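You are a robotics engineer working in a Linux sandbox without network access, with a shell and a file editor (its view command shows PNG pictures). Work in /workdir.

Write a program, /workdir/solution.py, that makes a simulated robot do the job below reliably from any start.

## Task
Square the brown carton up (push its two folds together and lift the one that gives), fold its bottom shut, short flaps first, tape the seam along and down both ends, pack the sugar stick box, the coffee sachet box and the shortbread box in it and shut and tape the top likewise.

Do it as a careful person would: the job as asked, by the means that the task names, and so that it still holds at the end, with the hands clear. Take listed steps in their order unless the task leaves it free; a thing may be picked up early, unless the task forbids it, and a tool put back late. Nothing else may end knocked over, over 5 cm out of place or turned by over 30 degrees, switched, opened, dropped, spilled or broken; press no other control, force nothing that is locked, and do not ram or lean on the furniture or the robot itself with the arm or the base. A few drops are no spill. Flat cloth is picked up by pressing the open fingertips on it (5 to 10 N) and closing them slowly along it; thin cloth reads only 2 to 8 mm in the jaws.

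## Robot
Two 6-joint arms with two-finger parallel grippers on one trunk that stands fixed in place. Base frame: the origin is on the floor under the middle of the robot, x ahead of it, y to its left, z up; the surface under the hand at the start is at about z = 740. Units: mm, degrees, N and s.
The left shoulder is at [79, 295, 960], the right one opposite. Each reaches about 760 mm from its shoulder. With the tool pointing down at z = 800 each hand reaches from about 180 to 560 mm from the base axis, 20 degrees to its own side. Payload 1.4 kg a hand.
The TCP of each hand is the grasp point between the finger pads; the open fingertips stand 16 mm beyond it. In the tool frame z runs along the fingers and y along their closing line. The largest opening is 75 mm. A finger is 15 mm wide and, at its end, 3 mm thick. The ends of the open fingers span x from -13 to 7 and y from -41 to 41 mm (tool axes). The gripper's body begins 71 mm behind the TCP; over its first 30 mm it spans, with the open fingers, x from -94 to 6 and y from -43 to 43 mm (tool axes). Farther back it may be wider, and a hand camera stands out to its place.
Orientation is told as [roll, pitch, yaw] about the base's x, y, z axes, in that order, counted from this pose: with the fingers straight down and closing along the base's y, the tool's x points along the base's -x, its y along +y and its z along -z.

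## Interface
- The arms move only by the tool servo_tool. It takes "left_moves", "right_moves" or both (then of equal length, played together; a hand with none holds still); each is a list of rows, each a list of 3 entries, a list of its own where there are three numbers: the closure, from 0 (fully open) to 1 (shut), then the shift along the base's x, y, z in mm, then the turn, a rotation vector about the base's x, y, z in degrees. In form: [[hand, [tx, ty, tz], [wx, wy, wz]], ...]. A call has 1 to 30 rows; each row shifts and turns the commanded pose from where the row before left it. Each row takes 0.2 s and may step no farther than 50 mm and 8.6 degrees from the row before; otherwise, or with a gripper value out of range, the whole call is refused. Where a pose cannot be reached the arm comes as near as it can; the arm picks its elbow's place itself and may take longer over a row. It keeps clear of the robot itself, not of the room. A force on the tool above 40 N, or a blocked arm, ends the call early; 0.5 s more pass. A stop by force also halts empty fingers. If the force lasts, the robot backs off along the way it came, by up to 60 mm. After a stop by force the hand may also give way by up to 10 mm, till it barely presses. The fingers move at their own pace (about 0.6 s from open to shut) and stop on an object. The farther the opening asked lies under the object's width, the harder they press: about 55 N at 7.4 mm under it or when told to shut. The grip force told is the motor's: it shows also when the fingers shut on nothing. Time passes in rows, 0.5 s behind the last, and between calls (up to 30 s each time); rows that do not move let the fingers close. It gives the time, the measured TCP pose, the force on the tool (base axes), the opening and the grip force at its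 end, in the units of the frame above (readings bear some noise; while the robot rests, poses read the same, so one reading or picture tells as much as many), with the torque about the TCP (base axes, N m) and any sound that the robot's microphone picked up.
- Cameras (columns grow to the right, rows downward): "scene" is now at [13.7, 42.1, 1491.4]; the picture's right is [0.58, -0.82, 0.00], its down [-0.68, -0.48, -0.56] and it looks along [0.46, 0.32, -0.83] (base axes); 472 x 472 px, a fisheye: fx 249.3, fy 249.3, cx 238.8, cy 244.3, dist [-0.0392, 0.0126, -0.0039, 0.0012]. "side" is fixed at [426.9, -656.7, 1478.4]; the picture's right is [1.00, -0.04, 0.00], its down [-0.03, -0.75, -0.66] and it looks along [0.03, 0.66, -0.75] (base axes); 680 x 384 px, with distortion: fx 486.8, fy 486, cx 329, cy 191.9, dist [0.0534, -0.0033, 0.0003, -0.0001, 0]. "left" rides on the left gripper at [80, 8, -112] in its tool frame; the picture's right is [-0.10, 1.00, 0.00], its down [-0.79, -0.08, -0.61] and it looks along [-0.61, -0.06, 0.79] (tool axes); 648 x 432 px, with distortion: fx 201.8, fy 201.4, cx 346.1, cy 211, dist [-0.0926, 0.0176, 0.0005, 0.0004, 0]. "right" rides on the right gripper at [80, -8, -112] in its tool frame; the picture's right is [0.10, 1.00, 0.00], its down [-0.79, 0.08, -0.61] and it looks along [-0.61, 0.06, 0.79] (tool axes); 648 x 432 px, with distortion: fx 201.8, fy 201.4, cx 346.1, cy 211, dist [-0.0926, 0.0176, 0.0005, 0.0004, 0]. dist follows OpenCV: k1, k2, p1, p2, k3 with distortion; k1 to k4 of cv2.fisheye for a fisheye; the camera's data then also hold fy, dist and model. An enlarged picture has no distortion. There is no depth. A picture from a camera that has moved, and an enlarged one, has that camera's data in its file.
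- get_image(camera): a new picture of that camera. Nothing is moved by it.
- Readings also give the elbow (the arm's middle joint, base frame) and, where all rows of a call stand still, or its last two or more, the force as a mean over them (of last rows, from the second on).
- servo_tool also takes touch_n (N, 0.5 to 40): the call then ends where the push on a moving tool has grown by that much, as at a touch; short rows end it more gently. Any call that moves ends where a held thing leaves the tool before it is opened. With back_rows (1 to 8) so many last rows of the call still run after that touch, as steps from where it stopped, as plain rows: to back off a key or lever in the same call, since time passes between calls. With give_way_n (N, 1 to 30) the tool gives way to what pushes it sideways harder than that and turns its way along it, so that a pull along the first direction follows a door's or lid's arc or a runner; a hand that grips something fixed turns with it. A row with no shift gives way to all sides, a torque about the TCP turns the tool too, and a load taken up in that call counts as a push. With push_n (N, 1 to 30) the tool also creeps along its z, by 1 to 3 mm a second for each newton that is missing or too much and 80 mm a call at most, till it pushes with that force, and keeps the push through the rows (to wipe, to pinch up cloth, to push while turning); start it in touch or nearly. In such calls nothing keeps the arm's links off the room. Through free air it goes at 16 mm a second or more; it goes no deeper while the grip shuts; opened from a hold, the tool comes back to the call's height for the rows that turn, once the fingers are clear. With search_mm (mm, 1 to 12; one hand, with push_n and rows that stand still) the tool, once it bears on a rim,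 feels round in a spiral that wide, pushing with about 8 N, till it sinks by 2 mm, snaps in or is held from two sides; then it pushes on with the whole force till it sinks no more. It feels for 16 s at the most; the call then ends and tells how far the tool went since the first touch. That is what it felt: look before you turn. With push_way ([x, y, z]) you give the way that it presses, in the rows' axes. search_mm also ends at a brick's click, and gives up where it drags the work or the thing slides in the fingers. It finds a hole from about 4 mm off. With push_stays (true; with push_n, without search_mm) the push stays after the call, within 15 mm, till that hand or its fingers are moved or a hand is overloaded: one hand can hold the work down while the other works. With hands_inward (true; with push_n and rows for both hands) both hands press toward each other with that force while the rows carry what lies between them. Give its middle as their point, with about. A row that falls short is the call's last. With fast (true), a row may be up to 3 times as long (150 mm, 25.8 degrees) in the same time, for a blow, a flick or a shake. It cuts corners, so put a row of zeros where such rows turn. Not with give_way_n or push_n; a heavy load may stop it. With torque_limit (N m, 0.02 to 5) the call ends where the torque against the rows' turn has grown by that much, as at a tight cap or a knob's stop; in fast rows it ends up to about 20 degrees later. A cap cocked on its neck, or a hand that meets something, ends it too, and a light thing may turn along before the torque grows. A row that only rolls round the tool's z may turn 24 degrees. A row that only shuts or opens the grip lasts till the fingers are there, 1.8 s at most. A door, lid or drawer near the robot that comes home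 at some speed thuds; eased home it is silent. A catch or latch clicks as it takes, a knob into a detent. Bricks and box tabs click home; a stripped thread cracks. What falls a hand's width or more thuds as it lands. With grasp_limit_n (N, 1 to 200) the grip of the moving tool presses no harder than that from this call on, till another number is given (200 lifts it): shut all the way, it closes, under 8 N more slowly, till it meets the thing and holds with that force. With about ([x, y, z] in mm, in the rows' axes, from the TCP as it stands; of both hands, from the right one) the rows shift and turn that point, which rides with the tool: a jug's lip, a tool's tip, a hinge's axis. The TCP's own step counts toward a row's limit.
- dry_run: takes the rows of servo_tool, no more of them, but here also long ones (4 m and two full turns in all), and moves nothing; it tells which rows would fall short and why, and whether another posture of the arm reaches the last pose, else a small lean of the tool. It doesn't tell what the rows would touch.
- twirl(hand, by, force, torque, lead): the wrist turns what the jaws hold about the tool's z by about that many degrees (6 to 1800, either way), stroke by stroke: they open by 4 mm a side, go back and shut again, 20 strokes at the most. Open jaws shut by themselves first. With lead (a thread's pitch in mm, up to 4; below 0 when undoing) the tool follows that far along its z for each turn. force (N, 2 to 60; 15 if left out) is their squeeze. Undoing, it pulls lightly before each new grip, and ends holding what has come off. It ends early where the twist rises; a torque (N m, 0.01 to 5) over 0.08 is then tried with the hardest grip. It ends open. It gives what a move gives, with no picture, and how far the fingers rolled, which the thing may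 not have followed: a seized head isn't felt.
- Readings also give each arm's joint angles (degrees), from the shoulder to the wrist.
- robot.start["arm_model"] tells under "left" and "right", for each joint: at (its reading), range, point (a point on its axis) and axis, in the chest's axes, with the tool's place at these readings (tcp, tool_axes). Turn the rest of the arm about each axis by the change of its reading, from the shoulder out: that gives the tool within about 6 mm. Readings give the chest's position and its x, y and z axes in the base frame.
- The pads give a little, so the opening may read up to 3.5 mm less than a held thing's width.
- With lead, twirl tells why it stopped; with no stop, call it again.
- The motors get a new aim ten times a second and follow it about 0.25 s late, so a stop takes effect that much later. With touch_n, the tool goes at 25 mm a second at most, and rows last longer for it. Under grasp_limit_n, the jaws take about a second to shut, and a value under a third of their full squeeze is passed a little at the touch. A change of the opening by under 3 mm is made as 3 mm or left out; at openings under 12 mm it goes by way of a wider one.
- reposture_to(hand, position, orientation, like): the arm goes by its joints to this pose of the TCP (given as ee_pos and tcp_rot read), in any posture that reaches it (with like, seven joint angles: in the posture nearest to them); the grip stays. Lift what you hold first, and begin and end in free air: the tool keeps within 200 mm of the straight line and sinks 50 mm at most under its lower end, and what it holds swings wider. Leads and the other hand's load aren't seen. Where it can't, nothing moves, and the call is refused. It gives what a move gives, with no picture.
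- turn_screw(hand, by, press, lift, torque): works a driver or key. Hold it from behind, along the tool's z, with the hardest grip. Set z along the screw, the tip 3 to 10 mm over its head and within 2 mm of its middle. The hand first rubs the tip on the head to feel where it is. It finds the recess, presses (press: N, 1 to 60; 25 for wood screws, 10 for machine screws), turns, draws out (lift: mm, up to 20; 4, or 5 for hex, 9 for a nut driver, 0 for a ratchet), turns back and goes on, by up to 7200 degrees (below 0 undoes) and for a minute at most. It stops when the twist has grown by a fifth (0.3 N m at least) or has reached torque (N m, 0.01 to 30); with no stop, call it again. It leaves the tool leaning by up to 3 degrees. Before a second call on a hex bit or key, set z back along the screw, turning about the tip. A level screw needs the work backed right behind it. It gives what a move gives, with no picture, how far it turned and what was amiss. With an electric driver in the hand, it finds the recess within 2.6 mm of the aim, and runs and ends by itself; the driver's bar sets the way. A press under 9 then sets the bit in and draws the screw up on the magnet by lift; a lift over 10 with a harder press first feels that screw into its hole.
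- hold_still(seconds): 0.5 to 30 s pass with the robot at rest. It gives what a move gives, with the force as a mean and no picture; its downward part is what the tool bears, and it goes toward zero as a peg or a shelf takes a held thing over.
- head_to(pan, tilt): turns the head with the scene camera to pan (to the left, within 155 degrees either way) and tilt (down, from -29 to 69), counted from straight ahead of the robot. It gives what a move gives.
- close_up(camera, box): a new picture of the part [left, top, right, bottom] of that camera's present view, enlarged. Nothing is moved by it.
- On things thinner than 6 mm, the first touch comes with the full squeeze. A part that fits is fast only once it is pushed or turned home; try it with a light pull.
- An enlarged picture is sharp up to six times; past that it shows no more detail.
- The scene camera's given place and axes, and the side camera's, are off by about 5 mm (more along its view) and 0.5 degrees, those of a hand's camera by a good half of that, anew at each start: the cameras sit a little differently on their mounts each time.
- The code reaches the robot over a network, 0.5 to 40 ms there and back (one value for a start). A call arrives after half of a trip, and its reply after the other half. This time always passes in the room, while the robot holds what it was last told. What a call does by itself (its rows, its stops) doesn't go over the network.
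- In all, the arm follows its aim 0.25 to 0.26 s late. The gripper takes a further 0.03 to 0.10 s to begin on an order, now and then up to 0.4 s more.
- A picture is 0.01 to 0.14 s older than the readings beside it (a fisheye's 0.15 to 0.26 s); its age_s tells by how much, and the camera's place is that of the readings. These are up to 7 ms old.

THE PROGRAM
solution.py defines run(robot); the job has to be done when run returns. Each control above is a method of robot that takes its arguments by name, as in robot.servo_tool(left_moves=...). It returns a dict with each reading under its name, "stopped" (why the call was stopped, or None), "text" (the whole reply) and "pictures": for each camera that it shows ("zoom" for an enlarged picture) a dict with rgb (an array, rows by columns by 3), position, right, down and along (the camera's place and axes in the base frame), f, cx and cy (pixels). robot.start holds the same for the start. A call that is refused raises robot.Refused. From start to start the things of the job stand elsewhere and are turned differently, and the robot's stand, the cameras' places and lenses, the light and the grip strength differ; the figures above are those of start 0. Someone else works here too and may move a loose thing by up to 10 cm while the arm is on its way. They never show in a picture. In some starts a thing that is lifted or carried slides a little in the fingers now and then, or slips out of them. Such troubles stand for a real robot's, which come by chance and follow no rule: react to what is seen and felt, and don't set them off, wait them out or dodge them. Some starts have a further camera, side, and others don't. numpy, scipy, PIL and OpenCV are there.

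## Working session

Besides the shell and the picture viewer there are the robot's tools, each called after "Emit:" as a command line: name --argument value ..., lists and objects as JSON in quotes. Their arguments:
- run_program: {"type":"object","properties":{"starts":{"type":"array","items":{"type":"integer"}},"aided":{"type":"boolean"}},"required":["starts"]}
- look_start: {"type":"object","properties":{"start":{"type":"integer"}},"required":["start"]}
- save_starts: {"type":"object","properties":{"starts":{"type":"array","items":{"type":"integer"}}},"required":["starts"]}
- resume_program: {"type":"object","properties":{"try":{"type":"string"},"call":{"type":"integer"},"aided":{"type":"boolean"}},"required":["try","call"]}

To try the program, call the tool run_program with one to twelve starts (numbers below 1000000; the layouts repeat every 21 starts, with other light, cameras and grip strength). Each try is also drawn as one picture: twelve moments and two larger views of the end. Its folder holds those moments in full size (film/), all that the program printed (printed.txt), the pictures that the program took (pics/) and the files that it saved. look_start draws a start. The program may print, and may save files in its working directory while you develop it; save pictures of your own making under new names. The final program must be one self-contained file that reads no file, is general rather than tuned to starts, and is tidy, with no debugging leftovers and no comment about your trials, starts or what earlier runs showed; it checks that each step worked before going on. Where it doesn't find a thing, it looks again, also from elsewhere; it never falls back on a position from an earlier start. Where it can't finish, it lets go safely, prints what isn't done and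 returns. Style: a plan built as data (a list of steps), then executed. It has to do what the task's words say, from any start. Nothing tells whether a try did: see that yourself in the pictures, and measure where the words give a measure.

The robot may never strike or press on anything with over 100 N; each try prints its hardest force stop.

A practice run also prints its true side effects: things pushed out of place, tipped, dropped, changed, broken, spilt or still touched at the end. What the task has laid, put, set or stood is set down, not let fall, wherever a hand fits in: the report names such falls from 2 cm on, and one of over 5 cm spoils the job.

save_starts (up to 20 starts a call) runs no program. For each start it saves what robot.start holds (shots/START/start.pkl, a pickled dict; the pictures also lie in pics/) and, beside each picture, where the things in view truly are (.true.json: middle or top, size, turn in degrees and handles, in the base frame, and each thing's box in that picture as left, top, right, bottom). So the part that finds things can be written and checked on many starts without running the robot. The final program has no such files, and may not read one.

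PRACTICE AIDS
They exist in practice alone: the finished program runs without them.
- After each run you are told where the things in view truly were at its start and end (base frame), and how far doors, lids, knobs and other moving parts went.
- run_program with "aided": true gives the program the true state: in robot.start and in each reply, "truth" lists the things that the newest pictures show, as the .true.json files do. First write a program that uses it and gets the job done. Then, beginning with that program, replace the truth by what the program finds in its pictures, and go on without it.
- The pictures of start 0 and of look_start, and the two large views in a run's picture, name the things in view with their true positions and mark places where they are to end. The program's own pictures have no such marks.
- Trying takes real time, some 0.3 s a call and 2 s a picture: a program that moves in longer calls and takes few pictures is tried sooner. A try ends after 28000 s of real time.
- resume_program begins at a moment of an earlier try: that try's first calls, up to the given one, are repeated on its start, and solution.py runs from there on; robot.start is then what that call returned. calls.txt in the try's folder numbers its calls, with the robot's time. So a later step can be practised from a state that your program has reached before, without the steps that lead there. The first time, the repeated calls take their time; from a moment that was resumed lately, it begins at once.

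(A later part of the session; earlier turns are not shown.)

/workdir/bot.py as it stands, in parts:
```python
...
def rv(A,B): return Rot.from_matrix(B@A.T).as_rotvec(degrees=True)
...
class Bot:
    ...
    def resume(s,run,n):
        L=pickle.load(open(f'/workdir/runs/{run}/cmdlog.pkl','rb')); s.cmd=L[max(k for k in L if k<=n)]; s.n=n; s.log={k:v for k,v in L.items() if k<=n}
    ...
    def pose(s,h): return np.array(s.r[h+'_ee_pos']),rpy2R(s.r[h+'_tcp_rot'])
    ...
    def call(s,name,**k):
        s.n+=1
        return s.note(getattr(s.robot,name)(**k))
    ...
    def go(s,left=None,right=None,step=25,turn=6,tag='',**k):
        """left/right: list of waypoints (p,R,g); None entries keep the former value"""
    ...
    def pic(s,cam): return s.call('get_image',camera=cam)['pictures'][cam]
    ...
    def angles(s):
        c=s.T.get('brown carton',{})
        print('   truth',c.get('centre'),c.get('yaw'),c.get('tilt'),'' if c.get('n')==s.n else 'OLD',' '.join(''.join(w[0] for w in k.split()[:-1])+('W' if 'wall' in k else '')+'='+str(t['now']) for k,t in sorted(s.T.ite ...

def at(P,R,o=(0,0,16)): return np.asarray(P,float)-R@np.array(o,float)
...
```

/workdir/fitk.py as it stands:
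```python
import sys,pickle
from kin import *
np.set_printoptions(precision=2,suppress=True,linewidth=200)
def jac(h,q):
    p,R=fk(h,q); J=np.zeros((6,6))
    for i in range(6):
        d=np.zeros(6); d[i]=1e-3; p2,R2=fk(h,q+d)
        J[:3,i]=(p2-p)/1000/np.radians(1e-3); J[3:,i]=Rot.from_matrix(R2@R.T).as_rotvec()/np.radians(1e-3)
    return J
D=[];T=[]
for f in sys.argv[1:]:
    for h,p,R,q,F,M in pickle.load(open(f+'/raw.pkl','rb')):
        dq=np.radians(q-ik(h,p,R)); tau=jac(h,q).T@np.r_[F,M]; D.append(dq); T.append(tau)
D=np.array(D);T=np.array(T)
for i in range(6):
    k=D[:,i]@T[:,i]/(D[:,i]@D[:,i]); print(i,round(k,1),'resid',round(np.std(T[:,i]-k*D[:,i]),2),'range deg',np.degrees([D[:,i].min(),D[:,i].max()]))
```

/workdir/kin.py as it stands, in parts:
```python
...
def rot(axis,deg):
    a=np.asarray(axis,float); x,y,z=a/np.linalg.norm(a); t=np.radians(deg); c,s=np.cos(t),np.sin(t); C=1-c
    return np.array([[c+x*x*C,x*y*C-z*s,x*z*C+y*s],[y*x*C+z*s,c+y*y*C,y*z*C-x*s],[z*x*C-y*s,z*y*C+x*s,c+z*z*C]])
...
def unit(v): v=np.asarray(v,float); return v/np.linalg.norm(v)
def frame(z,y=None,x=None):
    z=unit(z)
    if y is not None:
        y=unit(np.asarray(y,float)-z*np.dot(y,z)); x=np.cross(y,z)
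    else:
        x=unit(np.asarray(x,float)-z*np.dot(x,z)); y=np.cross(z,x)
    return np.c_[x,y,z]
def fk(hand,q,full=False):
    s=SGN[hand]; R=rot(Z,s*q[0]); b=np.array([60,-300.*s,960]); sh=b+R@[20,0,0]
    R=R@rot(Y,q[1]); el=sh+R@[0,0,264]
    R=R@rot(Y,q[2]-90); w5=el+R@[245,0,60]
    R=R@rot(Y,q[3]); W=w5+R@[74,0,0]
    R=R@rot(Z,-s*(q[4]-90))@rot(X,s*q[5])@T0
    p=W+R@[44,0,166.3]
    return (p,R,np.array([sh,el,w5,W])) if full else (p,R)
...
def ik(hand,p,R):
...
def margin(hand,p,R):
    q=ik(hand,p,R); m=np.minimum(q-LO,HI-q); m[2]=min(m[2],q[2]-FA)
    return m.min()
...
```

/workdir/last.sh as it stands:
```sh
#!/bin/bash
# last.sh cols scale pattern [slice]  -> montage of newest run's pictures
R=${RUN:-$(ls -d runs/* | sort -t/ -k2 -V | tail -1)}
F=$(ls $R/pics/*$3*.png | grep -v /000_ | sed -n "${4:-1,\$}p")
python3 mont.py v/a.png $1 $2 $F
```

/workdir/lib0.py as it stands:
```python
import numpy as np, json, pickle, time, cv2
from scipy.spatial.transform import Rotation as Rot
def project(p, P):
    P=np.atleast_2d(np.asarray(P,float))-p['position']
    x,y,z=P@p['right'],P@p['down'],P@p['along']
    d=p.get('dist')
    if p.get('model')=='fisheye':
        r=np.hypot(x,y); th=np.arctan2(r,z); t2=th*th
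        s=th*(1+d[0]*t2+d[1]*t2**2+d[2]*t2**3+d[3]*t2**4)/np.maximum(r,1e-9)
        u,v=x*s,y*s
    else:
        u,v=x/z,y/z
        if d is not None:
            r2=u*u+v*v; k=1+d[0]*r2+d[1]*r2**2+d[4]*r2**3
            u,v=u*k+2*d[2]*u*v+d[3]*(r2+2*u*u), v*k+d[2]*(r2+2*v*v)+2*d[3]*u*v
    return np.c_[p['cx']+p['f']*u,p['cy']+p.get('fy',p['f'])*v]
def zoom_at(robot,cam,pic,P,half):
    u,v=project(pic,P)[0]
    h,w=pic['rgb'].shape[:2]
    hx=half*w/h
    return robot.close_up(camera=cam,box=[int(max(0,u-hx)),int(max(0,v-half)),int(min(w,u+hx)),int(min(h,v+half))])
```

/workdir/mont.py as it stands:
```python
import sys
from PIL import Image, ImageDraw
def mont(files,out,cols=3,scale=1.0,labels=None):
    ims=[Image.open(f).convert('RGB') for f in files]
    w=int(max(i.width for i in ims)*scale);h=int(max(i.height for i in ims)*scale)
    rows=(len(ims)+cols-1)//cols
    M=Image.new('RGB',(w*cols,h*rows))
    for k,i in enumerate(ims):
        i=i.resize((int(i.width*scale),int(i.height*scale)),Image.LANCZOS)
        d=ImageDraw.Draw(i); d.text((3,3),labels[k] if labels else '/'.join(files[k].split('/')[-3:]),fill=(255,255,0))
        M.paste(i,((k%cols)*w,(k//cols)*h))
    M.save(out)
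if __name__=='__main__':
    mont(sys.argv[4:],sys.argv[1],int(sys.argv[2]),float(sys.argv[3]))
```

```bash
cd /workdir; cat >> fitk.py <<'E'
for d,t in zip(D,T): print(np.degrees(-d),-t, t/np.where(abs(d)>0.01,d,np.inf))
E
python3 fitk.py runs/023_start1; grep -i "stop\|force" runs/023_start1/calls.txt | head -5
```

```text
0 69.4 resid 0.46 range deg [-2.36  0.34]
1 80.0 resid 1.2 range deg [-5.51  2.24]
2 53.1 resid 0.93 range deg [-2.06  1.52]
3 14.7 resid 0.59 range deg [-6.48 13.44]
4 11.7 resid 0.21 range deg [-11.28   3.11]
5 6.8 resid 0.12 range deg [-2.4   2.79]
[ 0.26  0.34  0.2   0.06 -0.5   0.06] [-0.2   0.3   1.45  0.93  0.11  0.02] [ 0. -0. -0. -0. -0. -0.]
[-0.2   0.43  0.24 -0.26 -0.8  -0.3 ] [-0.16  0.23 -0.69 -0.79  0.   -0.12] [ 0.   -0.    0.    0.   -0.16  0.  ]
[-0.3   3.34  0.9  -4.03 -0.8  -0.4 ] [ 0.05  3.31  0.36 -1.44 -0.25 -0.07] [-0.   56.89 22.71 20.48 18.08  0.  ]
[  0.06   5.51   1.51 -13.44  -3.11  -0.34] [-0.27  8.36  1.65 -3.62 -0.55 -0.22] [ 0.   86.93 62.67 15.41 10.05  0.  ]
[-0.25  4.23  1.87 -7.02 -0.17 -0.25] [-0.55  7.12  2.49 -2.05 -0.25 -0.14] [ 0.   96.41 75.97 16.71  0.    0.  ]
[-0.25 -0.1   0.84 -1.05 -0.17 -0.25] [-0.72  2.65  1.89 -0.05  0.12 -0.06] [  0.    -0.   129.63   2.74  -0.     0.  ]
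[ 0.15 -1.54 -0.63  3.05 -0.07  0.15] [-0.2  -0.72 -0.24  0.45  0.28 -0.13] [ 0.   26.92 21.79  8.49 -0.    0.  ]
[-0.34 -0.95  0.09  2.45 -0.4  -0.75] [-0.27  0.23 -0.01 -0.17  0.18 -0.04] [  0.   -13.76   0.    -3.99  -0.     2.88]
[ 0.56  2.25  0.72 -1.97  1.2  -1.35] [ 0.99  3.42  0.41 -1.55  0.5  -0.2 ] [-0.   87.18 32.31 45.02 24.    8.43]
[ 2.36  5.1   2.06 -8.57  3.9  -2.25] [ 3.06  8.05  2.06 -2.65  1.04 -0.3 ] [74.42 90.48 57.27 17.7  15.23  7.54]
[ -0.01   2.15  -0.24 -11.38   8.07  -2.4 ] [ 0.06  4.65 -0.59 -2.96  1.77 -0.38] [ -0.   124.09   0.    14.87  12.54   9.14]
[-0.12  3.56  0.89 -2.38 11.28 -2.79] [-0.23  4.95  1.04 -1.68  2.41 -0.48] [ 0.   79.67 67.09 40.47 12.25  9.84]
[ 1.59  1.96  0.2  -2.95  5.1  -0.85] [ 2.26  3.48  0.65 -1.22  0.6  -0.01] [ 81.49 101.86  -0.    23.77   6.79   0.39]
[ 0.29 -0.78  0.01  1.97  1.9  -0.45] [ 0.79  0.74  1.11  0.39  0.11 -0.09] [ -0.   -54.61  -0.    11.34   3.43   0.  ]
[-0.11 -0.57 -1.3   4.67 -0.1   0.15] [ 0.66 -0.12  1.32  1.27 -0.19  0.22] [ -0.     0.   -58.21  15.53   0.    -0.  ]
[ 0.94 -2.24 -1.48  6.48  0.72  2.4 ] [-0.03  0.89 -0.22 -0.23  0.14 -0.07] [ -1.63 -22.69   8.46  -2.05  10.93  -1.61]
[ 1.07  1.12 -1.52 -0.79 -0.01  0.32] [ 1.44  1.81 -2.86 -1.08 -0.05  0.09] [ 77.31  92.81 108.09  78.58   0.    -0.  ]
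[-0.13 -1.   -0.21  1.32 -0.61  0.32] [ 0.42 -1.35 -1.04 -0.35 -0.26  0.11] [ -0.    77.65   0.   -15.38  24.35  -0.  ]
```

```bash
cd /workdir; cat >> kin.py <<'E'
KJ=np.array([80,80,80,15,12,10.])
def jac(h,q):
    p,R=fk(h,q); J=np.zeros((6,6))
    for i in range(6):
        d=np.zeros(6); d[i]=1e-3; p2,R2=fk(h,q+d)
        J[:3,i]=(p2-p)/1000/np.radians(1e-3); J[3:,i]=Rot.from_matrix(R2@R.T).as_rotvec()/np.radians(1e-3)
    return J
def ff(h,p,R,F,o=(0,0,16),M=(0,0,0)):
    """command that leaves the tool at (p,R) while it exerts F at tool point o"""
    q=ik(h,p,R); F=np.asarray(F,float); w=np.r_[F,np.cross(R@np.asarray(o,float)/1000,F)+M]
    return fk(h,q+np.degrees(jac(h,q).T@w/KJ))
E
cat > solution.py <<'E'
import sys,warnings; sys.path.insert(0,'/workdir'); warnings.simplefilter('ignore')
from bot import *
def run(robot):
    b=Bot(robot); b.call('head_to',pan=-10,tilt=52); b.pic('scene')
    T=b.T['brown carton']; c=np.array(T['centre']); c[2]=740; y=np.radians(T['yaw']); a=np.array([np.cos(y),np.sin(y),0]); t=np.cross(Z,a)
    RL=rot(t,-32)@rot(a,0)@frame(-Z,y=-a); RR=rot(t,10)@frame(-Z,y=-a)
    print(RL[:,2],RR[:,2])
    oL=(0,-3,16); oR=(0,5,8)
    Lf=c-a*120; Rf=c+a*290
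    pl=at(Lf+Z*3.2,RL,oL); pr=at(Rf+Z*12,RR,oR)
    b.go(left=[(pl-a*12+Z*120,RL,1),(pl-a*12+Z*12,)],right=[(pr+a*15+Z*120,RR,1),(pr+a*15+Z*12,)],step=40,turn=8)
    b.go(left=ff('left',pl-a*12,RL,-Z*4),right=(pr+a*15,),step=8)
    b.go(left=ff('left',pl+a*4,RL,-Z*3+a*3),step=8); b.angles()
    b.go(left=ff('left',pl+a*4,RL,-Z*14+a*3),step=8); b.angles()
    pl=b.pose('left')[0]
    for f,dz in ((5,0),(12,0),(12,10),(16,10),(20,10),(24,10),(24,20),(5,20)):
        b.go(left=ff('left',pl,RL,-Z*14+a*f*.7),right=[ff('right',pr+Z*dz,RR,-a*f,oR),(None,),(None,)],step=10,tag=f'f{f} dz{dz}'); b.angles()
        print('      tilt L',rv(RL,b.pose('left')[1])@t,'R',rv(RR,b.pose('right')[1])@t,'dR',(b.pose('right')[0]-pr)@np.c_[a,t,Z],'dL',(b.pose('left')[0]-pl)@np.c_[a,t,Z])
E
```

```text
(no output)
```

Emit:
run_program --starts '[1]' --aided true

```text
start 1: the program ran to its end; ended at 22 s after 14 calls; force stops 0; side effects: order carton is still touched; order carton right is still touched; picture: runs/024_start1/film.png
truly, at the start (base frame, mm): brown carton middle [471.0, -60.0, 742.0], turned -88.0 degrees; sugar stick box middle [330.0, 179.0, 758.0], turned 31.0 degrees; brown carton inside top [427.0, -62.0, 828.0], turned -88.0 degrees; coffee sachet box middle [462.0, 197.0, 760.0], turned -97.0 degrees; shortbread box middle [582.0, 190.0, 757.0], turned 12.0 degrees; brown carton left bottom flap middle [380.0, -29.0, 749.0], turned to 0.0 degrees (shut 90.0, open 0.0); brown carton front bottom flap middle [377.0, -64.0, 742.0], turned to 0.0 degrees (shut 90.0, open 0.0); brown carton back bottom flap middle [384.0, -234.0, 752.0], turned to 0.0 degrees (shut 90.0, open 0.0); brown carton left wall middle [470.0, -25.0, 749.0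], turned to 2.0 degrees (shut 90.0, open 0.0); brown carton right bottom flap middle [390.0, -269.0, 745.0], turned to -0.0 degrees (shut 90.0, open 0.0); brown carton back wall middle [478.0, -230.0, 752.0], turned to 178.0 degrees (shut 90.0, open 0.0); brown carton left top flap middle [559.0, -21.0, 749.0], turned to 0.0 degrees (shut 90.0, open 0.0); brown carton right wall middle [480.0, -265.0, 745.0], turned to 2.0 degrees (shut 90.0, open 0.0); brown carton front top flap middle [565.0, -56.0, 742.0], turned to 0.0 degrees (shut 90.0, open 0.0); brown carton back top flap middle [572.0, -226.0, 752.0], turned to 0.0 degrees (shut 90.0, open 0.0); brown carton right top flap middle [570.0, -261.0, 745.0], turned to -0.0 degrees (shut 90.0, open 0.0)
truly, at the end (base frame, mm): brown carton middle [472.0, -62.0, 747.0], turned -87.0 degrees; sugar stick box middle [330.0, 179.0, 758.0], turned 31.0 degrees; brown carton inside top [428.0, -61.0, 834.0], turned -87.0 degrees; coffee sachet box middle [462.0, 197.0, 760.0], turned -97.0 degrees; shortbread box middle [582.0, 190.0, 757.0], turned 12.0 degrees; brown carton right wall middle [481.0, -267.0, 759.0], turned to 2.0 degrees (shut 90.0, open 0.0); brown carton left wall middle [470.0, -27.0, 753.0], turned to 2.0 degrees (shut 90.0, open 0.0); brown carton back wall middle [480.0, -231.0, 764.0], turned to 178.0 degrees (shut 90.0, open 0.0); brown carton right bottom flap middle [391.0, -271.0, 759.0], turned to -0.0 degrees (shut 90.0, open 0.0); brown carton left bottom flap middle [381.0, -31.0, 753.0], turned to -0.0 degrees (shut 90.0, open 0.0); brown carton right top flap middle [571.0, -263.0, 758.0], turned to -0.0 degrees (shut 90.0, open 0.0); brown carton left top flap middle [560.0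, -23.0, 752.0], turned to 0.0 degrees (shut 90.0, open 0.0); brown carton back bottom flap middle [386.0, -236.0, 764.0], turned to 0.0 degrees (shut 90.0, open 0.0); brown carton back top flap middle [573.0, -227.0, 764.0], turned to 0.0 degrees (shut 90.0, open 0.0); brown carton front bottom flap middle [378.0, -66.0, 748.0], turned to 0.4 degrees (shut 90.0, open 0.0); brown carton front top flap middle [566.0, -58.0, 747.0], turned to 0.0 degrees (shut 90.0, open 0.0)
truly, parts that move: brown carton left bottom flap turns from 90 (shut) to 0 (open) degrees: 0 at the start, 0 to 0 on the way, -0 at the end; brown carton front bottom flap turns from 90 (shut) to 0 (open) degrees: 0 at the start, 0 to 0.4 on the way, 0.4 at the end; brown carton back bottom flap turns from 90 (shut) to 0 (open) degrees: 0 at the start, 0 to 0 on the way, 0 at the end; brown carton left wall turns from 90 (shut) to 0 (open) degrees: 2 at the start, 2 to 2 on the way, 2 at the end; brown carton right bottom flap turns from 90 (shut) to 0 (open) degrees: -0 at the start, -0 to -0 on the way, -0 at the end; brown carton back wall turns from 90 (shut) to 0 (open) degrees: 178 at the start, 178 to 178 on the way, 178 at the end; brown carton left top flap turns from 90 (shut) to 0 (open) degrees: 0 at the start, 0 to 0 on the way, 0 at the end; brown carton right wall turns from 90 (shut) to 0 (open) degrees: 2 at the start, 2 to 2 on the way, 2 at the end
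2.6 f12 dz0 l p[462.6  63.6 754.1] e[22.9  5.8 37.7] er[-2.9 -2.4  2. ] F[-1.1  7.4 13.5] w0.0 | r p[ 482.  -351.5  759.9] e[  9.1 -53.   -3.3] er[-9.1 -2.6 -0.9] F[  2.8 -12.5   0.9] w0.0 
   truth [472.0, -64.0, 742.0] -88.0 0  bW=178.0 lW=2.0 rW=2.0
      tilt L -0.2998250863028812 R 0.8999853781960849 dR [-4.6  0.8  0.9] dL [ 1.4 -1.1  0.3]
#9 t=14.0 f12 dz10 l p[462.6  63.6 754.1] e[22.9  5.8 37.7] er[-2.9 -2.4  2. ] F[-1.9  7.9 13.1] w0.0 | r p[ 482.4 -351.3  762. ] e[  9.2 -52.8 -11.4] er[-9.  -2.7 -0.9] F[  1.4 -10.9  -0.8] w0.0 
   truth [472.0, -64.0, 743.0] -88.0 0  bW=178.0 lW=2.0 rW=2.0
      tilt L -0.2998250863028812 R 0.8992870180439804 dR [-4.8  1.2  3. ] dL [ 1.4 -1.1  0.3]
#10 t=15.3 f16 dz10 l p[462.4  62.8 754.6] e[23.  16.4 33.1] er[-1.  -2.1  2.8] F[ 0.9  7.9 12.1] w0.0 | r p[ 485.1 -349.8  763.6] e[ 15.6 -69.9 -12.6] er[-12.3  -4.2  -0.9] F[  2.1 -14.2  -1.1] w0.0 
   truth [473.0, -64.0, 743.0] -87.0 0  bW=178.0 lW=2.0 rW=2.0
      tilt L -0.49999949230291013 R 0.8964890083973955 dR [-6.2  4.   4.6] dL [ 2.2 -1.4  0.8]
#11 t=16.6 f20 dz10 l p[461.9  62.8 754.9] e[23.3 27.6 28.1] er[ 1.4 -1.3  3.5] F[-0.5 13.1 13.4] w0.0 | r p[ 486.4 -347.3  765.4] e[ 20.9 -85.6 -14.2] er[-15.5  -5.7  -0.7] F[ -0.1 -17.9  -0.7] w0.0 
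   truth [473.0, -63.0, 743.0] -87.0 1  bW=178.0 lW=2.0 rW=2.0
      tilt L -0.10060959599686314 R 0.8950872621390061 dR [-8.7  5.4  6.4] dL [ 2.1 -1.9  1.1]
#12 t=18.0 f24 dz10 l p[461.5  62.3 755.3] e[23.9 38.2 23. ] er[ 3.3 -1.1  4.3] F[ 1.  14.9 12.3] w0.0 | r p[ 488.  -345.6  767. ] e[  26.8 -101.6  -16.6] er[-18.5  -7.4  -0.4] F[ -0.6 -20.7   0. ] w0.0 
   truth [474.0, -62.0, 744.0] -87.0 1  bW=178.0 lW=2.0 rW=2.0
      tilt L -0.2012190396909443 R 0.995163282905423 dR [-10.3   7.    8. ] dL [ 2.6 -2.3  1.5]
#13 t=19.3 f24 dz20 l p[461.5  62.4 755.3] e[23.9 38.3 23. ] er[ 3.3 -1.1  4.3] F[ 2.  14.1 13.8] w0.0 | r p[ 487.8 -345.4  773.1] e[  26.1 -101.4  -20.8] er[-18.5  -7.3  -0.4] F[  2.6 -20.4  -0.8] w0.0 
   truth [474.0, -62.0, 746.0] -87.0 2  bW=178.0 lW=2.0 rW=2.0
      tilt L -0.2012190396909443 R 0.995163282905423 dR [-10.5   6.8  14.1] dL [ 2.5 -2.3  1.5]
#14 t=22.3 f5 dz20 l p[463.   66.6 753.3] e[ 23.5 -11.3  45.2] er[-5.6 -2.6  1.7] F[-3.   3.5 14.5] w0.0 | r p[ 482.4 -351.9  777.5] e[  3.8 -20.1  -2.6] er[-4.1 -1.1 -0.4] F[ 0.6 -3.4 -0.4] w0.0 
   truth [472.0, -62.0, 747.0] -87.0 2  bW=178.0 lW=2.0 rW=2.0
      tilt L 0.49737426383531547 R 0.09947607122287483 dR [-4.2  1.2 18.5] dL [-1.6 -0.6 -0.5]
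```

```bash
cd /workdir; sed -i 's/RR=rot(t,10)@/RR=rot(t,-4)@/; s/oR=(0,5,8)/oR=(0,5,6)/' solution.py; sed -i 's/for f,dz in (.*):$/for f,dz in ((5,0),(12,10),(16,12),(20,14),(24,16),(28,18),(28,30)):/' solution.py; grep -n "for f" solution.py
```

```text
16:    for f,dz in ((5,0),(12,10),(16,12),(20,14),(24,16),(28,18),(28,30)):
```

Emit:
run_program --starts '[1]' --aided true

```text
start 1: the program ran to its end; ended at 19 s after 13 calls; force stops 0; side effects: order carton is still touched; order carton back is still touched; picture: runs/025_start1/film.png
truly, at the start (base frame, mm): brown carton middle [471.0, -60.0, 742.0], turned -88.0 degrees; sugar stick box middle [330.0, 179.0, 758.0], turned 31.0 degrees; brown carton inside top [427.0, -62.0, 828.0], turned -88.0 degrees; coffee sachet box middle [462.0, 197.0, 760.0], turned -97.0 degrees; shortbread box middle [582.0, 190.0, 757.0], turned 12.0 degrees; brown carton left bottom flap middle [380.0, -29.0, 749.0], turned to 0.0 degrees (shut 90.0, open 0.0); brown carton front bottom flap middle [377.0, -64.0, 742.0], turned to 0.0 degrees (shut 90.0, open 0.0); brown carton back bottom flap middle [384.0, -234.0, 752.0], turned to 0.0 degrees (shut 90.0, open 0.0); brown carton left wall middle [470.0, -25.0, 749.0], turned to 2.0 degrees (shut 90.0, open 0.0); brown carton right bottom flap middle [390.0, -269.0, 745.0], turned to -0.0 degrees (shut 90.0, open 0.0); brown carton back wall middle [478.0, -230.0, 752.0], turned to 178.0 degrees (shut 90.0, open 0.0); brown carton left top flap middle [559.0, -21.0, 749.0], turned to 0.0 degrees (shut 90.0, open 0.0); brown carton right wall middle [480.0, -265.0, 745.0], turned to 2.0 degrees (shut 90.0, open 0.0); brown carton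 front top flap middle [565.0, -56.0, 742.0], turned to 0.0 degrees (shut 90.0, open 0.0); brown carton back top flap middle [572.0, -226.0, 752.0], turned to 0.0 degrees (shut 90.0, open 0.0); brown carton right top flap middle [570.0, -261.0, 745.0], turned to -0.0 degrees (shut 90.0, open 0.0)
truly, at the end (base frame, mm): brown carton middle [472.0, -63.0, 742.0], turned -86.0 degrees; sugar stick box middle [330.0, 179.0, 758.0], turned 31.0 degrees; brown carton inside top [427.0, -66.0, 829.0], turned -86.0 degrees; coffee sachet box middle [462.0, 197.0, 760.0], turned -97.0 degrees; shortbread box middle [582.0, 190.0, 757.0], turned 12.0 degrees; brown carton right wall middle [486.0, -266.0, 761.0], turned to 12.8 degrees (shut 90.0, open 0.0); brown carton left wall middle [469.0, -26.0, 764.0], turned to 12.8 degrees (shut 90.0, open 0.0); brown carton back wall middle [483.0, -229.0, 783.0], turned to 167.2 degrees (shut 90.0, open 0.0); brown carton right bottom flap middle [396.0, -272.0, 761.0], turned to -0.0 degrees (shut 90.0, open 0.0); brown carton left bottom flap middle [379.0, -32.0, 764.0], turned to 0.0 degrees (shut 90.0, open 0.0); brown carton right top flap middle [576.0, -260.0, 761.0], turned to -0.0 degrees (shut 90.0, open 0.0); brown carton left top flap middle [559.0, -20.0, 765.0], turned to 0.0 degrees (shut 90.0, open 0.0); brown carton back bottom flap middle [390.0, -235.0, 783.0], turned to 0.0 degrees (shut 90.0, open 0.0); brown carton back top flap middle [577.0, -222.0, 783.0], turned to 0.0 degrees (shut 90.0, open 0.0); brown carton front bottom flap middle [378.0, -70.0, 742.0], turned to 0.2 degrees (shut 90.0, open 0.0); brown carton front top flap middle [565.0, -57.0, 742.0], turned to 0.0 degrees (shut 90.0, open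 0.0)
truly, parts that move: brown carton left bottom flap turns from 90 (shut) to 0 (open) degrees: 0 at the start, 0 to 0 on the way, 0 at the end; brown carton front bottom flap turns from 90 (shut) to 0 (open) degrees: 0 at the start, 0 to 0.2 on the way, 0.2 at the end; brown carton back bottom flap turns from 90 (shut) to 0 (open) degrees: 0 at the start, 0 to 0 on the way, 0 at the end; brown carton left wall turns from 90 (shut) to 0 (open) degrees: 2 at the start, 2 to 12.8 on the way, 12.8 at the end; brown carton right bottom flap turns from 90 (shut) to 0 (open) degrees: -0 at the start, -0 to -0 on the way, -0 at the end; brown carton back wall turns from 90 (shut) to 0 (open) degrees: 178 at the start, 167.2 to 178 on the way, 167.2 at the end; brown carton left top flap turns from 90 (shut) to 0 (open) degrees: 0 at the start, 0 to 0 on the way, 0 at the end; brown carton right wall turns from 90 (shut) to 0 (open) degrees: 2 at the start, 2 to 12.8 on the way, 12.8 at the end
0 l p[460.5  63.3 753.5] e[ 23.3 -14.1  45.6] er[-6.3 -2.7  0.9] F[ 2.4  3.  14.7] w0.0 | r p[ 482.5 -354.5  757.5] e[  3.  -24.1   0.7] er[-3.5 -0.6 -1.1] F[ 3.4 -5.8  0.2] w0.0 
   truth [470.0, -66.0, 742.0] -87.0 0  bW=178.0 lW=2.0 rW=2.0
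      tilt L -0.1989515332148594 R 0.5985933795723822 dR [ 0.2  1.2 -0.8] dL [ 1.1 -0.8  0.3]
#8 t=12.5 f12 dz10 l p[459.9  62.1 753.9] e[22.4  4.7 37.7] er[-3.1 -2.   2.2] F[-2.   7.6 13.6] w0.0 | r p[ 484.4 -351.4  763.1] e[  8.7 -54.4  -3.5] er[-9.2 -2.1 -1.4] F[ -0.1 -11.8  -0.6] w0.0 
   truth [471.0, -65.0, 744.0] -87.0 1  bW=178.0 lW=2.0 rW=2.0
      tilt L -0.49999682688980013 R 0.5944824131372505 dR [-2.9  3.2  4.8] dL [ 2.2 -1.5  0.7]
#9 t=13.9 f16 dz12 l p[459.7  61.4 754.6] e[22.5 15.3 33.4] er[-1.  -1.3  3.1] F[ 1.9 10.  13.3] w0.0 | r p[ 486.3 -349.7  766. ] e[ 13.6 -71.6  -3.3] er[-12.6  -3.1  -1.4] F[  1.5 -14.5  -1.1] w0.0 
   truth [472.0, -65.0, 744.0] -86.0 1  bW=178.0 lW=2.0 rW=2.0
      tilt L -0.5023447713492623 R 0.4938724363961803 dR [-4.5  5.2  7.7] dL [ 2.9 -1.7  1.4]
#10 t=15.2 f20 dz14 l p[459.4  61.  754.8] e[22.9 26.1 28.2] er[ 0.9 -1.1  3.7] F[-1.  12.3 13.4] w0.0 | r p[ 487.2 -347.6  770.6] e[ 18.  -88.2  -2.1] er[-15.6  -4.1  -1.4] F[  0.  -16.4   0.3] w0.0 
   truth [472.0, -65.0, 745.0] -86.0 1  bW=176.8 lW=3.2 rW=3.2
      tilt L -0.6023424867056683 R 0.6936848303527945 dR [-6.6  6.2 12.3] dL [ 3.3 -2.   1.6]
#11 t=16.6 f24 dz16 l p[458.6  60.7 755.1] e[23.1 36.8 23. ] er[ 3.1 -0.6  4.3] F[-1.9 15.1 11.7] w0.0 | r p[ 487.9 -345.2  772.2] e[  22.6 -104.2   -4.6] er[-18.5  -5.2  -1.2] F[  1.  -20.4  -0.5] w0.0 
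   truth [472.0, -64.0, 742.0] -86.0 0  bW=173.0 lW=7.0 rW=7.0
      tilt L -0.4020793672313273 R 0.8954198781660851 dR [-9.   6.9 13.9] dL [ 3.6 -2.8  1.9]
#12 t=17.9 f28 dz18 l p[458.2  60.4 755.5] e[24.1 47.4 17.6] er[ 5.3 -0.4  5.2] F[ 2.4 17.3 11.7] w0.0 | r p[ 488.6 -342.8  775.5] e[  27.7 -119.9   -5.9] er[-21.6  -6.4  -1.3] F[  3.6 -23.5   1.3] w0.0 
   truth [472.0, -63.0, 742.0] -86.0 0  bW=171.8 lW=8.2 rW=8.2
      tilt L -0.30417660557532505 R 0.9947028344806772 dR [-11.3   7.7  17.2] dL [ 3.9 -3.2  2.3]
#13 t=19.2 f28 dz30 l p[458.1  60.5 755.4] e[24.  47.5 17.5] er[ 5.3 -0.4  5.2] F[ 1.6 17.3 12.7] w0.0 | r p[ 488.4 -340.6  788.9] e[  27.1 -117.7   -4.7] er[-21.2  -6.5  -1.3] F[  3.4 -23.1   1.7] w0.0 
   truth [472.0, -63.0, 742.0] -86.0 0  bW=167.2 lW=12.8 rW=12.8
      tilt L -0.30417660557532505 R 1.3943182793754774 dR [-13.5   7.6  30.6] dL [ 3.8 -3.3  2.2]
```

```bash
cd /workdir
cp solution.py v/erect025.py
cat > solution.py <<'E'
import sys,warnings; sys.path.insert(0,'/workdir'); warnings.simplefilter('ignore')
from bot import *
def run(robot):
    b=Bot(robot); b.resume('025_start1',13)
    c=np.array([472,-63,740.]); y=np.radians(-86); a=np.array([np.cos(y),np.sin(y),0]); t=np.cross(Z,a)
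    RL=rot(t,-32)@frame(-Z,y=-a); RR=rot(t,-4)@frame(-Z,y=-a)
    oL=(0,-3,16); oR=(0,5,4)
    def P(al,s=170,h=None):
        x=np.radians(al); return (c+a*120+Z*3.5 if h is None else h)+s*(a*np.cos(x)+Z*np.sin(x))
    def st():
        T=b.T['brown carton']; print('     al',b.T['right wall']['now'],b.T['left wall']['now'],T['centre'],T['yaw'],T['tilt'])
    Lf=c-a*120; pl=at(Lf+Z*3.2,RL,oL)
    b.go(left=ff('left',pl,RL,-Z*6+a*3),right=ff('right',at(P(13)+Z*3,RR,oR),RR,-a*5,oR),step=15); st()
    b.go(right=[ff('right',at(P(x)+Z*2,RR,oR),RR,unit(Lf-P(x))*np.interp(x,[13,60,90],[5,4,2]),oR) for x in range(20,91,5)],step=15); st()
    RL2=rot(t,-80)@frame(-Z,y=-a)
    b.go(left=[(at(Lf+Z*10-a*3,RL,oL),RL),(at(Lf+Z*70-a*3,RL,oL),),(at(Lf+Z*70-a*3,RL2,oL),RL2)],step=15); st(); b.pic('side')
    def both(al,push):
        x=np.radians(al); h=Lf+a*240+Z*3.5-a*66/np.tan(x); R=rot(t,-4-max(0,al-90)*.5)@frame(-Z,y=-a)
        return ff('right',at(P(al,h=h)+a*2,R,oR),R,(-a*np.sin(x)+Z*np.cos(x)-Z*.5)*push,oR)
    for goal in (110,125,140):
        b.go(right=[both(x,2) for x in np.linspace(90,goal,8)],step=15); st()
        if goal==140: b.pic('side')
        b.go(right=[both(x,0) for x in np.linspace(goal,75,10)],step=15); st()
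        b.call('hold_still',seconds=2); st()
E
```

```text
(no output)
```

Emit:
resume_program --try "025_start1" --call 13 --aided true

```text
start 1: the program ran to its end; ended at 74 s after 18 calls; force stops 0; side effects: order carton front bottom is still touched; order coffee is still touched; picture: runs/026_start1/film.png
truly, at the start (base frame, mm): brown carton middle [471.0, -60.0, 742.0], turned -88.0 degrees; sugar stick box middle [330.0, 179.0, 758.0], turned 31.0 degrees; brown carton inside top [427.0, -62.0, 828.0], turned -88.0 degrees; coffee sachet box middle [462.0, 197.0, 760.0], turned -97.0 degrees; shortbread box middle [582.0, 190.0, 757.0], turned 12.0 degrees; brown carton left bottom flap middle [380.0, -29.0, 749.0], turned to 0.0 degrees (shut 90.0, open 0.0); brown carton front bottom flap middle [377.0, -64.0, 742.0], turned to 0.0 degrees (shut 90.0, open 0.0); brown carton back bottom flap middle [384.0, -234.0, 752.0], turned to 0.0 degrees (shut 90.0, open 0.0); brown carton left wall middle [470.0, -25.0, 749.0], turned to 2.0 degrees (shut 90.0, open 0.0); brown carton right bottom flap middle [390.0, -269.0, 745.0], turned to -0.0 degrees (shut 90.0, open 0.0); brown carton back wall middle [478.0, -230.0, 752.0], turned to 178.0 degrees (shut 90.0, open 0.0); brown carton left top flap middle [559.0, -21.0, 749.0], turned to 0.0 degrees (shut 90.0, open 0.0); brown carton right wall middle [480.0, -265.0, 745.0], turned to 2.0 degrees (shut 90.0, open 0.0); brown carton front top flap middle [565.0, -56.0, 742.0], turned to 0.0 degrees (shut 90.0, open 0.0); brown carton back top flap middle [572.0, -226.0, 752.0], turned to 0.0 degrees (shut 90.0, open 0.0); brown carton right top flap middle [570.0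, -261.0, 745.0], turned to -0.0 degrees (shut 90.0, open 0.0)
truly, at the end (base frame, mm): brown carton middle [615.0, 1.0, 778.0], turned -73.0 degrees; sugar stick box middle [330.0, 179.0, 758.0], turned 31.0 degrees; brown carton inside top [580.0, -37.0, 861.0], turned -73.0 degrees; coffee sachet box middle [462.0, 194.0, 760.0], turned -97.0 degrees; shortbread box middle [581.0, 193.0, 757.0], turned 14.0 degrees; brown carton left bottom flap middle [518.0, 8.0, 849.0], turned to -0.0 degrees (shut 90.0, open 0.0); brown carton front bottom flap middle [525.0, -27.0, 779.0], turned to 1.5 degrees (shut 90.0, open 0.0); brown carton back bottom flap middle [572.0, -180.0, 843.0], turned to -1.1 degrees (shut 90.0, open 0.0); brown carton left wall middle [604.0, 34.0, 849.0], turned to 38.7 degrees (shut 90.0, open 0.0); brown carton right bottom flap middle [586.0, -212.0, 772.0], turned to 0.5 degrees (shut 90.0, open 0.0); brown carton back wall middle [662.0, -152.0, 843.0], turned to 141.3 degrees (shut 90.0, open 0.0); brown carton left top flap middle [690.0, 61.0, 848.0], turned to 0.5 degrees (shut 90.0, open 0.0); brown carton right wall middle [672.0, -185.0, 772.0], turned to 38.7 degrees (shut 90.0, open 0.0); brown carton front top flap middle [704.0, 28.0, 779.0], turned to 1.1 degrees (shut 90.0, open 0.0); red tape gun middle [602.0, -469.0, 769.0], turned 18.0 degrees; brown carton back top flap middle [752.0, -124.0, 843.0], turned to -0.2 degrees (shut 90.0, open 0.0)
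truly, parts that move: brown carton left bottom flap turns from 90 (shut) to 0 (open) degrees: 0 at the start, 0 to 0.7 on the way, -0 at the end; brown carton front bottom flap turns from 90 (shut) to 0 (open) degrees: 0 at the start, 0 to 1.6 on the way, 1.5 at the end; brown carton back bottom flap turns from 90 (shut) to 0 (open) degrees: 0 at the start, -1.1 to 2 on the way, -1.1 at the end; brown carton left wall turns from 90 (shut) to 0 (open) degrees: 2 at the start, 2 to 106.3 on the way, 38.7 at the end; brown carton right bottom flap turns from 90 (shut) to 0 (open) degrees: -0 at the start, -0 to 0.5 on the way, 0.5 at the end; brown carton back wall turns from 90 (shut) to 0 (open) degrees: 178 at the start, 73.7 to 178 on the way, 141.3 at the end; brown carton left top flap turns from 90 (shut) to 0 (open) degrees: 0 at the start, 0 to 0.5 on the way, 0.5 at the end; brown carton right wall turns from 90 (shut) to 0 (open) degrees: 2 at the start, 2 to 106.3 on the way, 38.7 at the end
#14 t=21.5  l p[459.4  64.8 755.1] e[ 6.2 -2.1 17. ] er[-1.6 -0.5  0.6] F[2.3 1.1 4.7] w0.0 | r p[ 493.  -348.7  790.8] e[  3.1 -20.4   3.3] er[-3.8 -1.1 -0.7] F[-10.3  -3.7   1.2] w0.0 
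     al 7.1 7.1 [473.0, -63.0, 747.0] -85.0 3
#15 t=25.2  r p[ 482.7 -193.1  924.3] e[  2.7 -13.6   7.8] er[-2.4 -1.1  0.1] F[-16.4  -7.4  -2.3] w0.0 
     al 88.5 88.5 [474.0, -65.0, 743.0] -85.0 1
#16 t=28.6  l p[465.8  77.9 809.8] e[ 3.5  2.  -0. ] er[0.5 0.1 0.9] F[1.4 2.4 2.5] w0.0 
     al 98.8 98.8 [471.0, -54.0, 774.0] -83.0 15
!! margin  right -11.9 7 8 [ 22.9  69.   15.3  99.9 101.7  19.4]
#18 t=30.2  r p[ 480.7 -171.8  917.9] e[  3.  -27.3  15.3] er[ 5.  -1.1  0.3] F[-2.1 -2.8  1. ] w0.0  right hand out of reach, approached as far as the arm can: row 5 (row 5: joint 4 at its end (1 is at the shoulder); short by 6.0 mm and 2.0 degrees)
     al 106.3 106.3 [471.0, -54.0, 774.0] -83.0 16
!! margin  right -12.8 0 10 [ 22.3  68.5  15.2 100.8 103.3  18.8]
#19 t=32.7  r p[ 483.  -237.4  916.6] e[  0.3 -21.7   4.6] er[ 4.7  0.7 -0.2] F[4.6 0.3 1.4] w0.0 
     al 82.6 82.6 [474.0, -54.0, 777.0] -82.0 14
     al 82.5 82.5 [474.0, -54.0, 777.0] -82.0 14
!! margin  right -11.9 6 34 [ 22.9  69.   15.3  99.9 101.7  19.4]
#22 t=43.1  r p[ 754.6  -10.3 1032.5] e[  2.6 -26.7   9.6] er[-0.4 -3.3  4.7] F[11.9  2.9 -0.7] w0.0 
     al 95.3 95.3 [631.0, 33.0, 807.0] -64.0 32
!! margin  right -9.5 30 37 [ 21.8  65.1  21.5  97.5 102.5  18.2]
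#24 t=51.8  r p[ 481.6 -237.2  916.6] e[ -1.1 -21.5   4.6] er[ 5.5  0.8 -0.2] F[5.1 0.8 0.3] w0.0 
     al 40.7 40.7 [616.0, 3.0, 778.0] -72.0 18
     al 40.7 40.7 [616.0, 3.0, 778.0] -72.0 18
!! margin  right -5.1 4 37 [21.  61.7 28.1 93.1 99.1 17.3]
#27 t=63.0  r p[ 743.6   -3.2 1045.6] e[  1.7 -24.    1.7] er[-1.  -2.4  5.3] F[ 4.5  1.9 -1.1] w0.0 
     al 38.7 38.7 [615.0, 1.0, 778.0] -73.0 18
!! margin  right -5.7 34 39 [ 20.3  61.   28.5  93.7 100.5  16.6]
#30 t=71.9  r p[ 481.6 -238.8  919.9] e[ -1.1 -23.1   7.9] er[5.6 0.8 0.1] F[-2.3  0.9 -0.9] w0.0 
     al 38.7 38.7 [615.0, 1.0, 778.0] -73.0 18
     al 38.7 38.7 [615.0, 1.0, 778.0] -73.0 18
```

```bash
cd /workdir; cut -c1-150 runs/026_start1/printed.txt; ./last.sh 2 1 side
```

```text
#14 t=21.5  l p[459.4  64.8 755.1] e[ 6.2 -2.1 17. ] er[-1.6 -0.5  0.6] F[2.3 1.1 4.7] w0.0 | r p[ 493.  -348.7  790.8] e[  3.1 -20.4   3.3] er[-3.8 -
     al 7.1 7.1 [473.0, -63.0, 747.0] -85.0 3
#15 t=25.2  r p[ 482.7 -193.1  924.3] e[  2.7 -13.6   7.8] er[-2.4 -1.1  0.1] F[-16.4  -7.4  -2.3] w0.0 
     al 88.5 88.5 [474.0, -65.0, 743.0] -85.0 1
#16 t=28.6  l p[465.8  77.9 809.8] e[ 3.5  2.  -0. ] er[0.5 0.1 0.9] F[1.4 2.4 2.5] w0.0 
     al 98.8 98.8 [471.0, -54.0, 774.0] -83.0 15
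!! margin  right -11.9 7 8 [ 22.9  69.   15.3  99.9 101.7  19.4]
#18 t=30.2  r p[ 480.7 -171.8  917.9] e[  3.  -27.3  15.3] er[ 5.  -1.1  0.3] F[-2.1 -2.8  1. ] w0.0  right hand out of reach, approached as far as th
     al 106.3 106.3 [471.0, -54.0, 774.0] -83.0 16
!! margin  right -12.8 0 10 [ 22.3  68.5  15.2 100.8 103.3  18.8]
#19 t=32.7  r p[ 483.  -237.4  916.6] e[  0.3 -21.7   4.6] er[ 4.7  0.7 -0.2] F[4.6 0.3 1.4] w0.0 
     al 82.6 82.6 [474.0, -54.0, 777.0] -82.0 14
     al 82.5 82.5 [474.0, -54.0, 777.0] -82.0 14
!! margin  right -11.9 6 34 [ 22.9  69.   15.3  99.9 101.7  19.4]
#22 t=43.1  r p[ 754.6  -10.3 1032.5] e[  2.6 -26.7   9.6] er[-0.4 -3.3  4.7] F[11.9  2.9 -0.7] w0.0 
     al 95.3 95.3 [631.0, 33.0, 807.0] -64.0 32
!! margin  right -9.5 30 37 [ 21.8  65.1  21.5  97.5 102.5  18.2]
#24 t=51.8  r p[ 481.6 -237.2  916.6] e[ -1.1 -21.5   4.6] er[ 5.5  0.8 -0.2] F[5.1 0.8 0.3] w0.0 
     al 40.7 40.7 [616.0, 3.0, 778.0] -72.0 18
     al 40.7 40.7 [616.0, 3.0, 778.0] -72.0 18
!! margin  right -5.1 4 37 [21.  61.7 28.1 93.1 99.1 17.3]
#27 t=63.0  r p[ 743.6   -3.2 1045.6] e[  1.7 -24.    1.7] er[-1.  -2.4  5.3] F[ 4.5  1.9 -1.1] w0.0 
     al 38.7 38.7 [615.0, 1.0, 778.0] -73.0 18
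!! margin  right -5.7 34 39 [ 20.3  61.   28.5  93.7 100.5  16.6]
#30 t=71.9  r p[ 481.6 -238.8  919.9] e[ -1.1 -23.1   7.9] er[5.6 0.8 0.1] F[-2.3  0.9 -0.9] w0.0 
     al 38.7 38.7 [615.0, 1.0, 778.0] -73.0 18
     al 38.7 38.7 [615.0, 1.0, 778.0] -73.0 18
```

View /workdir/v/a.png

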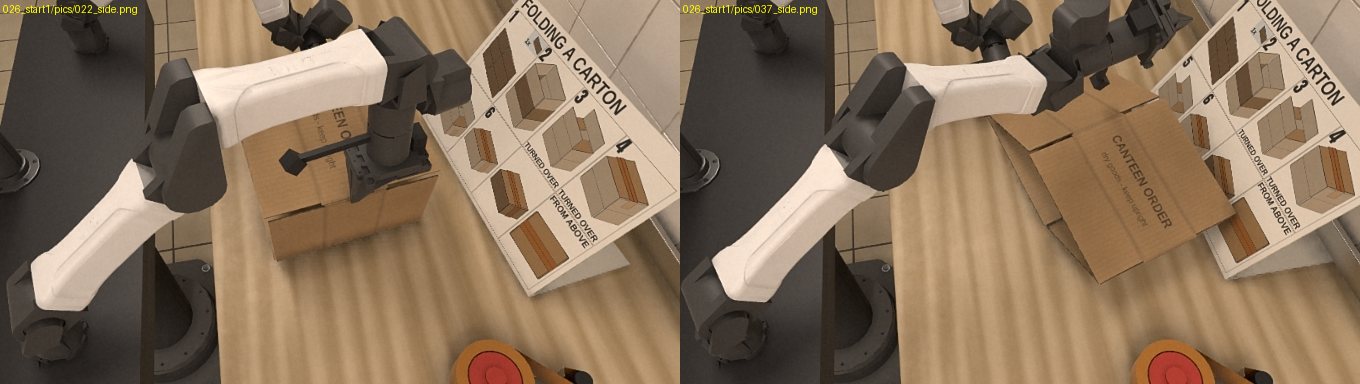

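```bash
cd /workdir
python3 - <<'E'
s=open('kin.py').read()
s=s.replace("    q=ik(h,p,R); F=np.asarray(F,float)","    assert margin(h,p,R)>0,('ik',h,p,ik(h,p,R))\n    q=ik(h,p,R); F=np.asarray(F,float)")
open('kin.py','w').write(s)
E
cat > solution.py <<'E'
import sys,warnings; sys.path.insert(0,'/workdir'); warnings.simplefilter('ignore')
from bot import *
import io,contextlib
def run(robot):
    b=Bot(robot); b.resume('013_start1',44); b.show=lambda *a: None
    c=np.array([472,-50,740.]); y=np.radians(-87); a=np.array([np.cos(y),np.sin(y),0]); t=np.cross(Z,a)
    RR=rot(t,45)@rot(a,15)@frame(-Z,y=-a); RL=rot(a,62)@rot(t,-30)@frame(-Z,y=-a); print(RL[:,2],RR[:,2])
    Hh=c+a*120-t*51+Z*101
    def P(f,r=68): x=np.radians(f); return at(Hh+r*(-t*np.cos(x)+Z*np.sin(x)),RL,(-4,0,12))
    def st(tag): T=b.T['back bottom flap']; print(tag,'flap',T['now'],T['n']==b.n,'al',b.T['back wall']['now'],b.T['brown carton']['centre'],b.T['brown carton']['tilt'],'eL',b.pose('left')[0]-b.cmd['left'][0],b.r['text'][-60:] if 'reach' in b.r['text'] else '')
    b.go(left=[(b.cmd['left'][0]+[0,10,170],),(P(-15,125)+Z*100,RL),(P(-15,125),)],right=[(at(c+a*230-t*10+Z*160,RR),RR),(at(c+a*230-t*10+Z*105,RR),)],step=30); st('start')
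    b.go(left=(P(-15),)); st('under'); b.pic('side')
    for goal,wait in ((30,0),(60,0),(90,0),(90,20),(120,0)):
        b.go(left=[(P(f),) for f in np.linspace(-10,goal-5,12)],step=15); st(f'goal {goal}')
        if wait: b.call('hold_still',seconds=wait); st('held')
        if goal==90: b.pic('side')
        b.go(left=[(P(f),) for f in np.linspace(goal-5,-15,12)],step=15); st('  released')
        b.call('hold_still',seconds=5); st('  5 s later')
E
```

```text
(no output)
```

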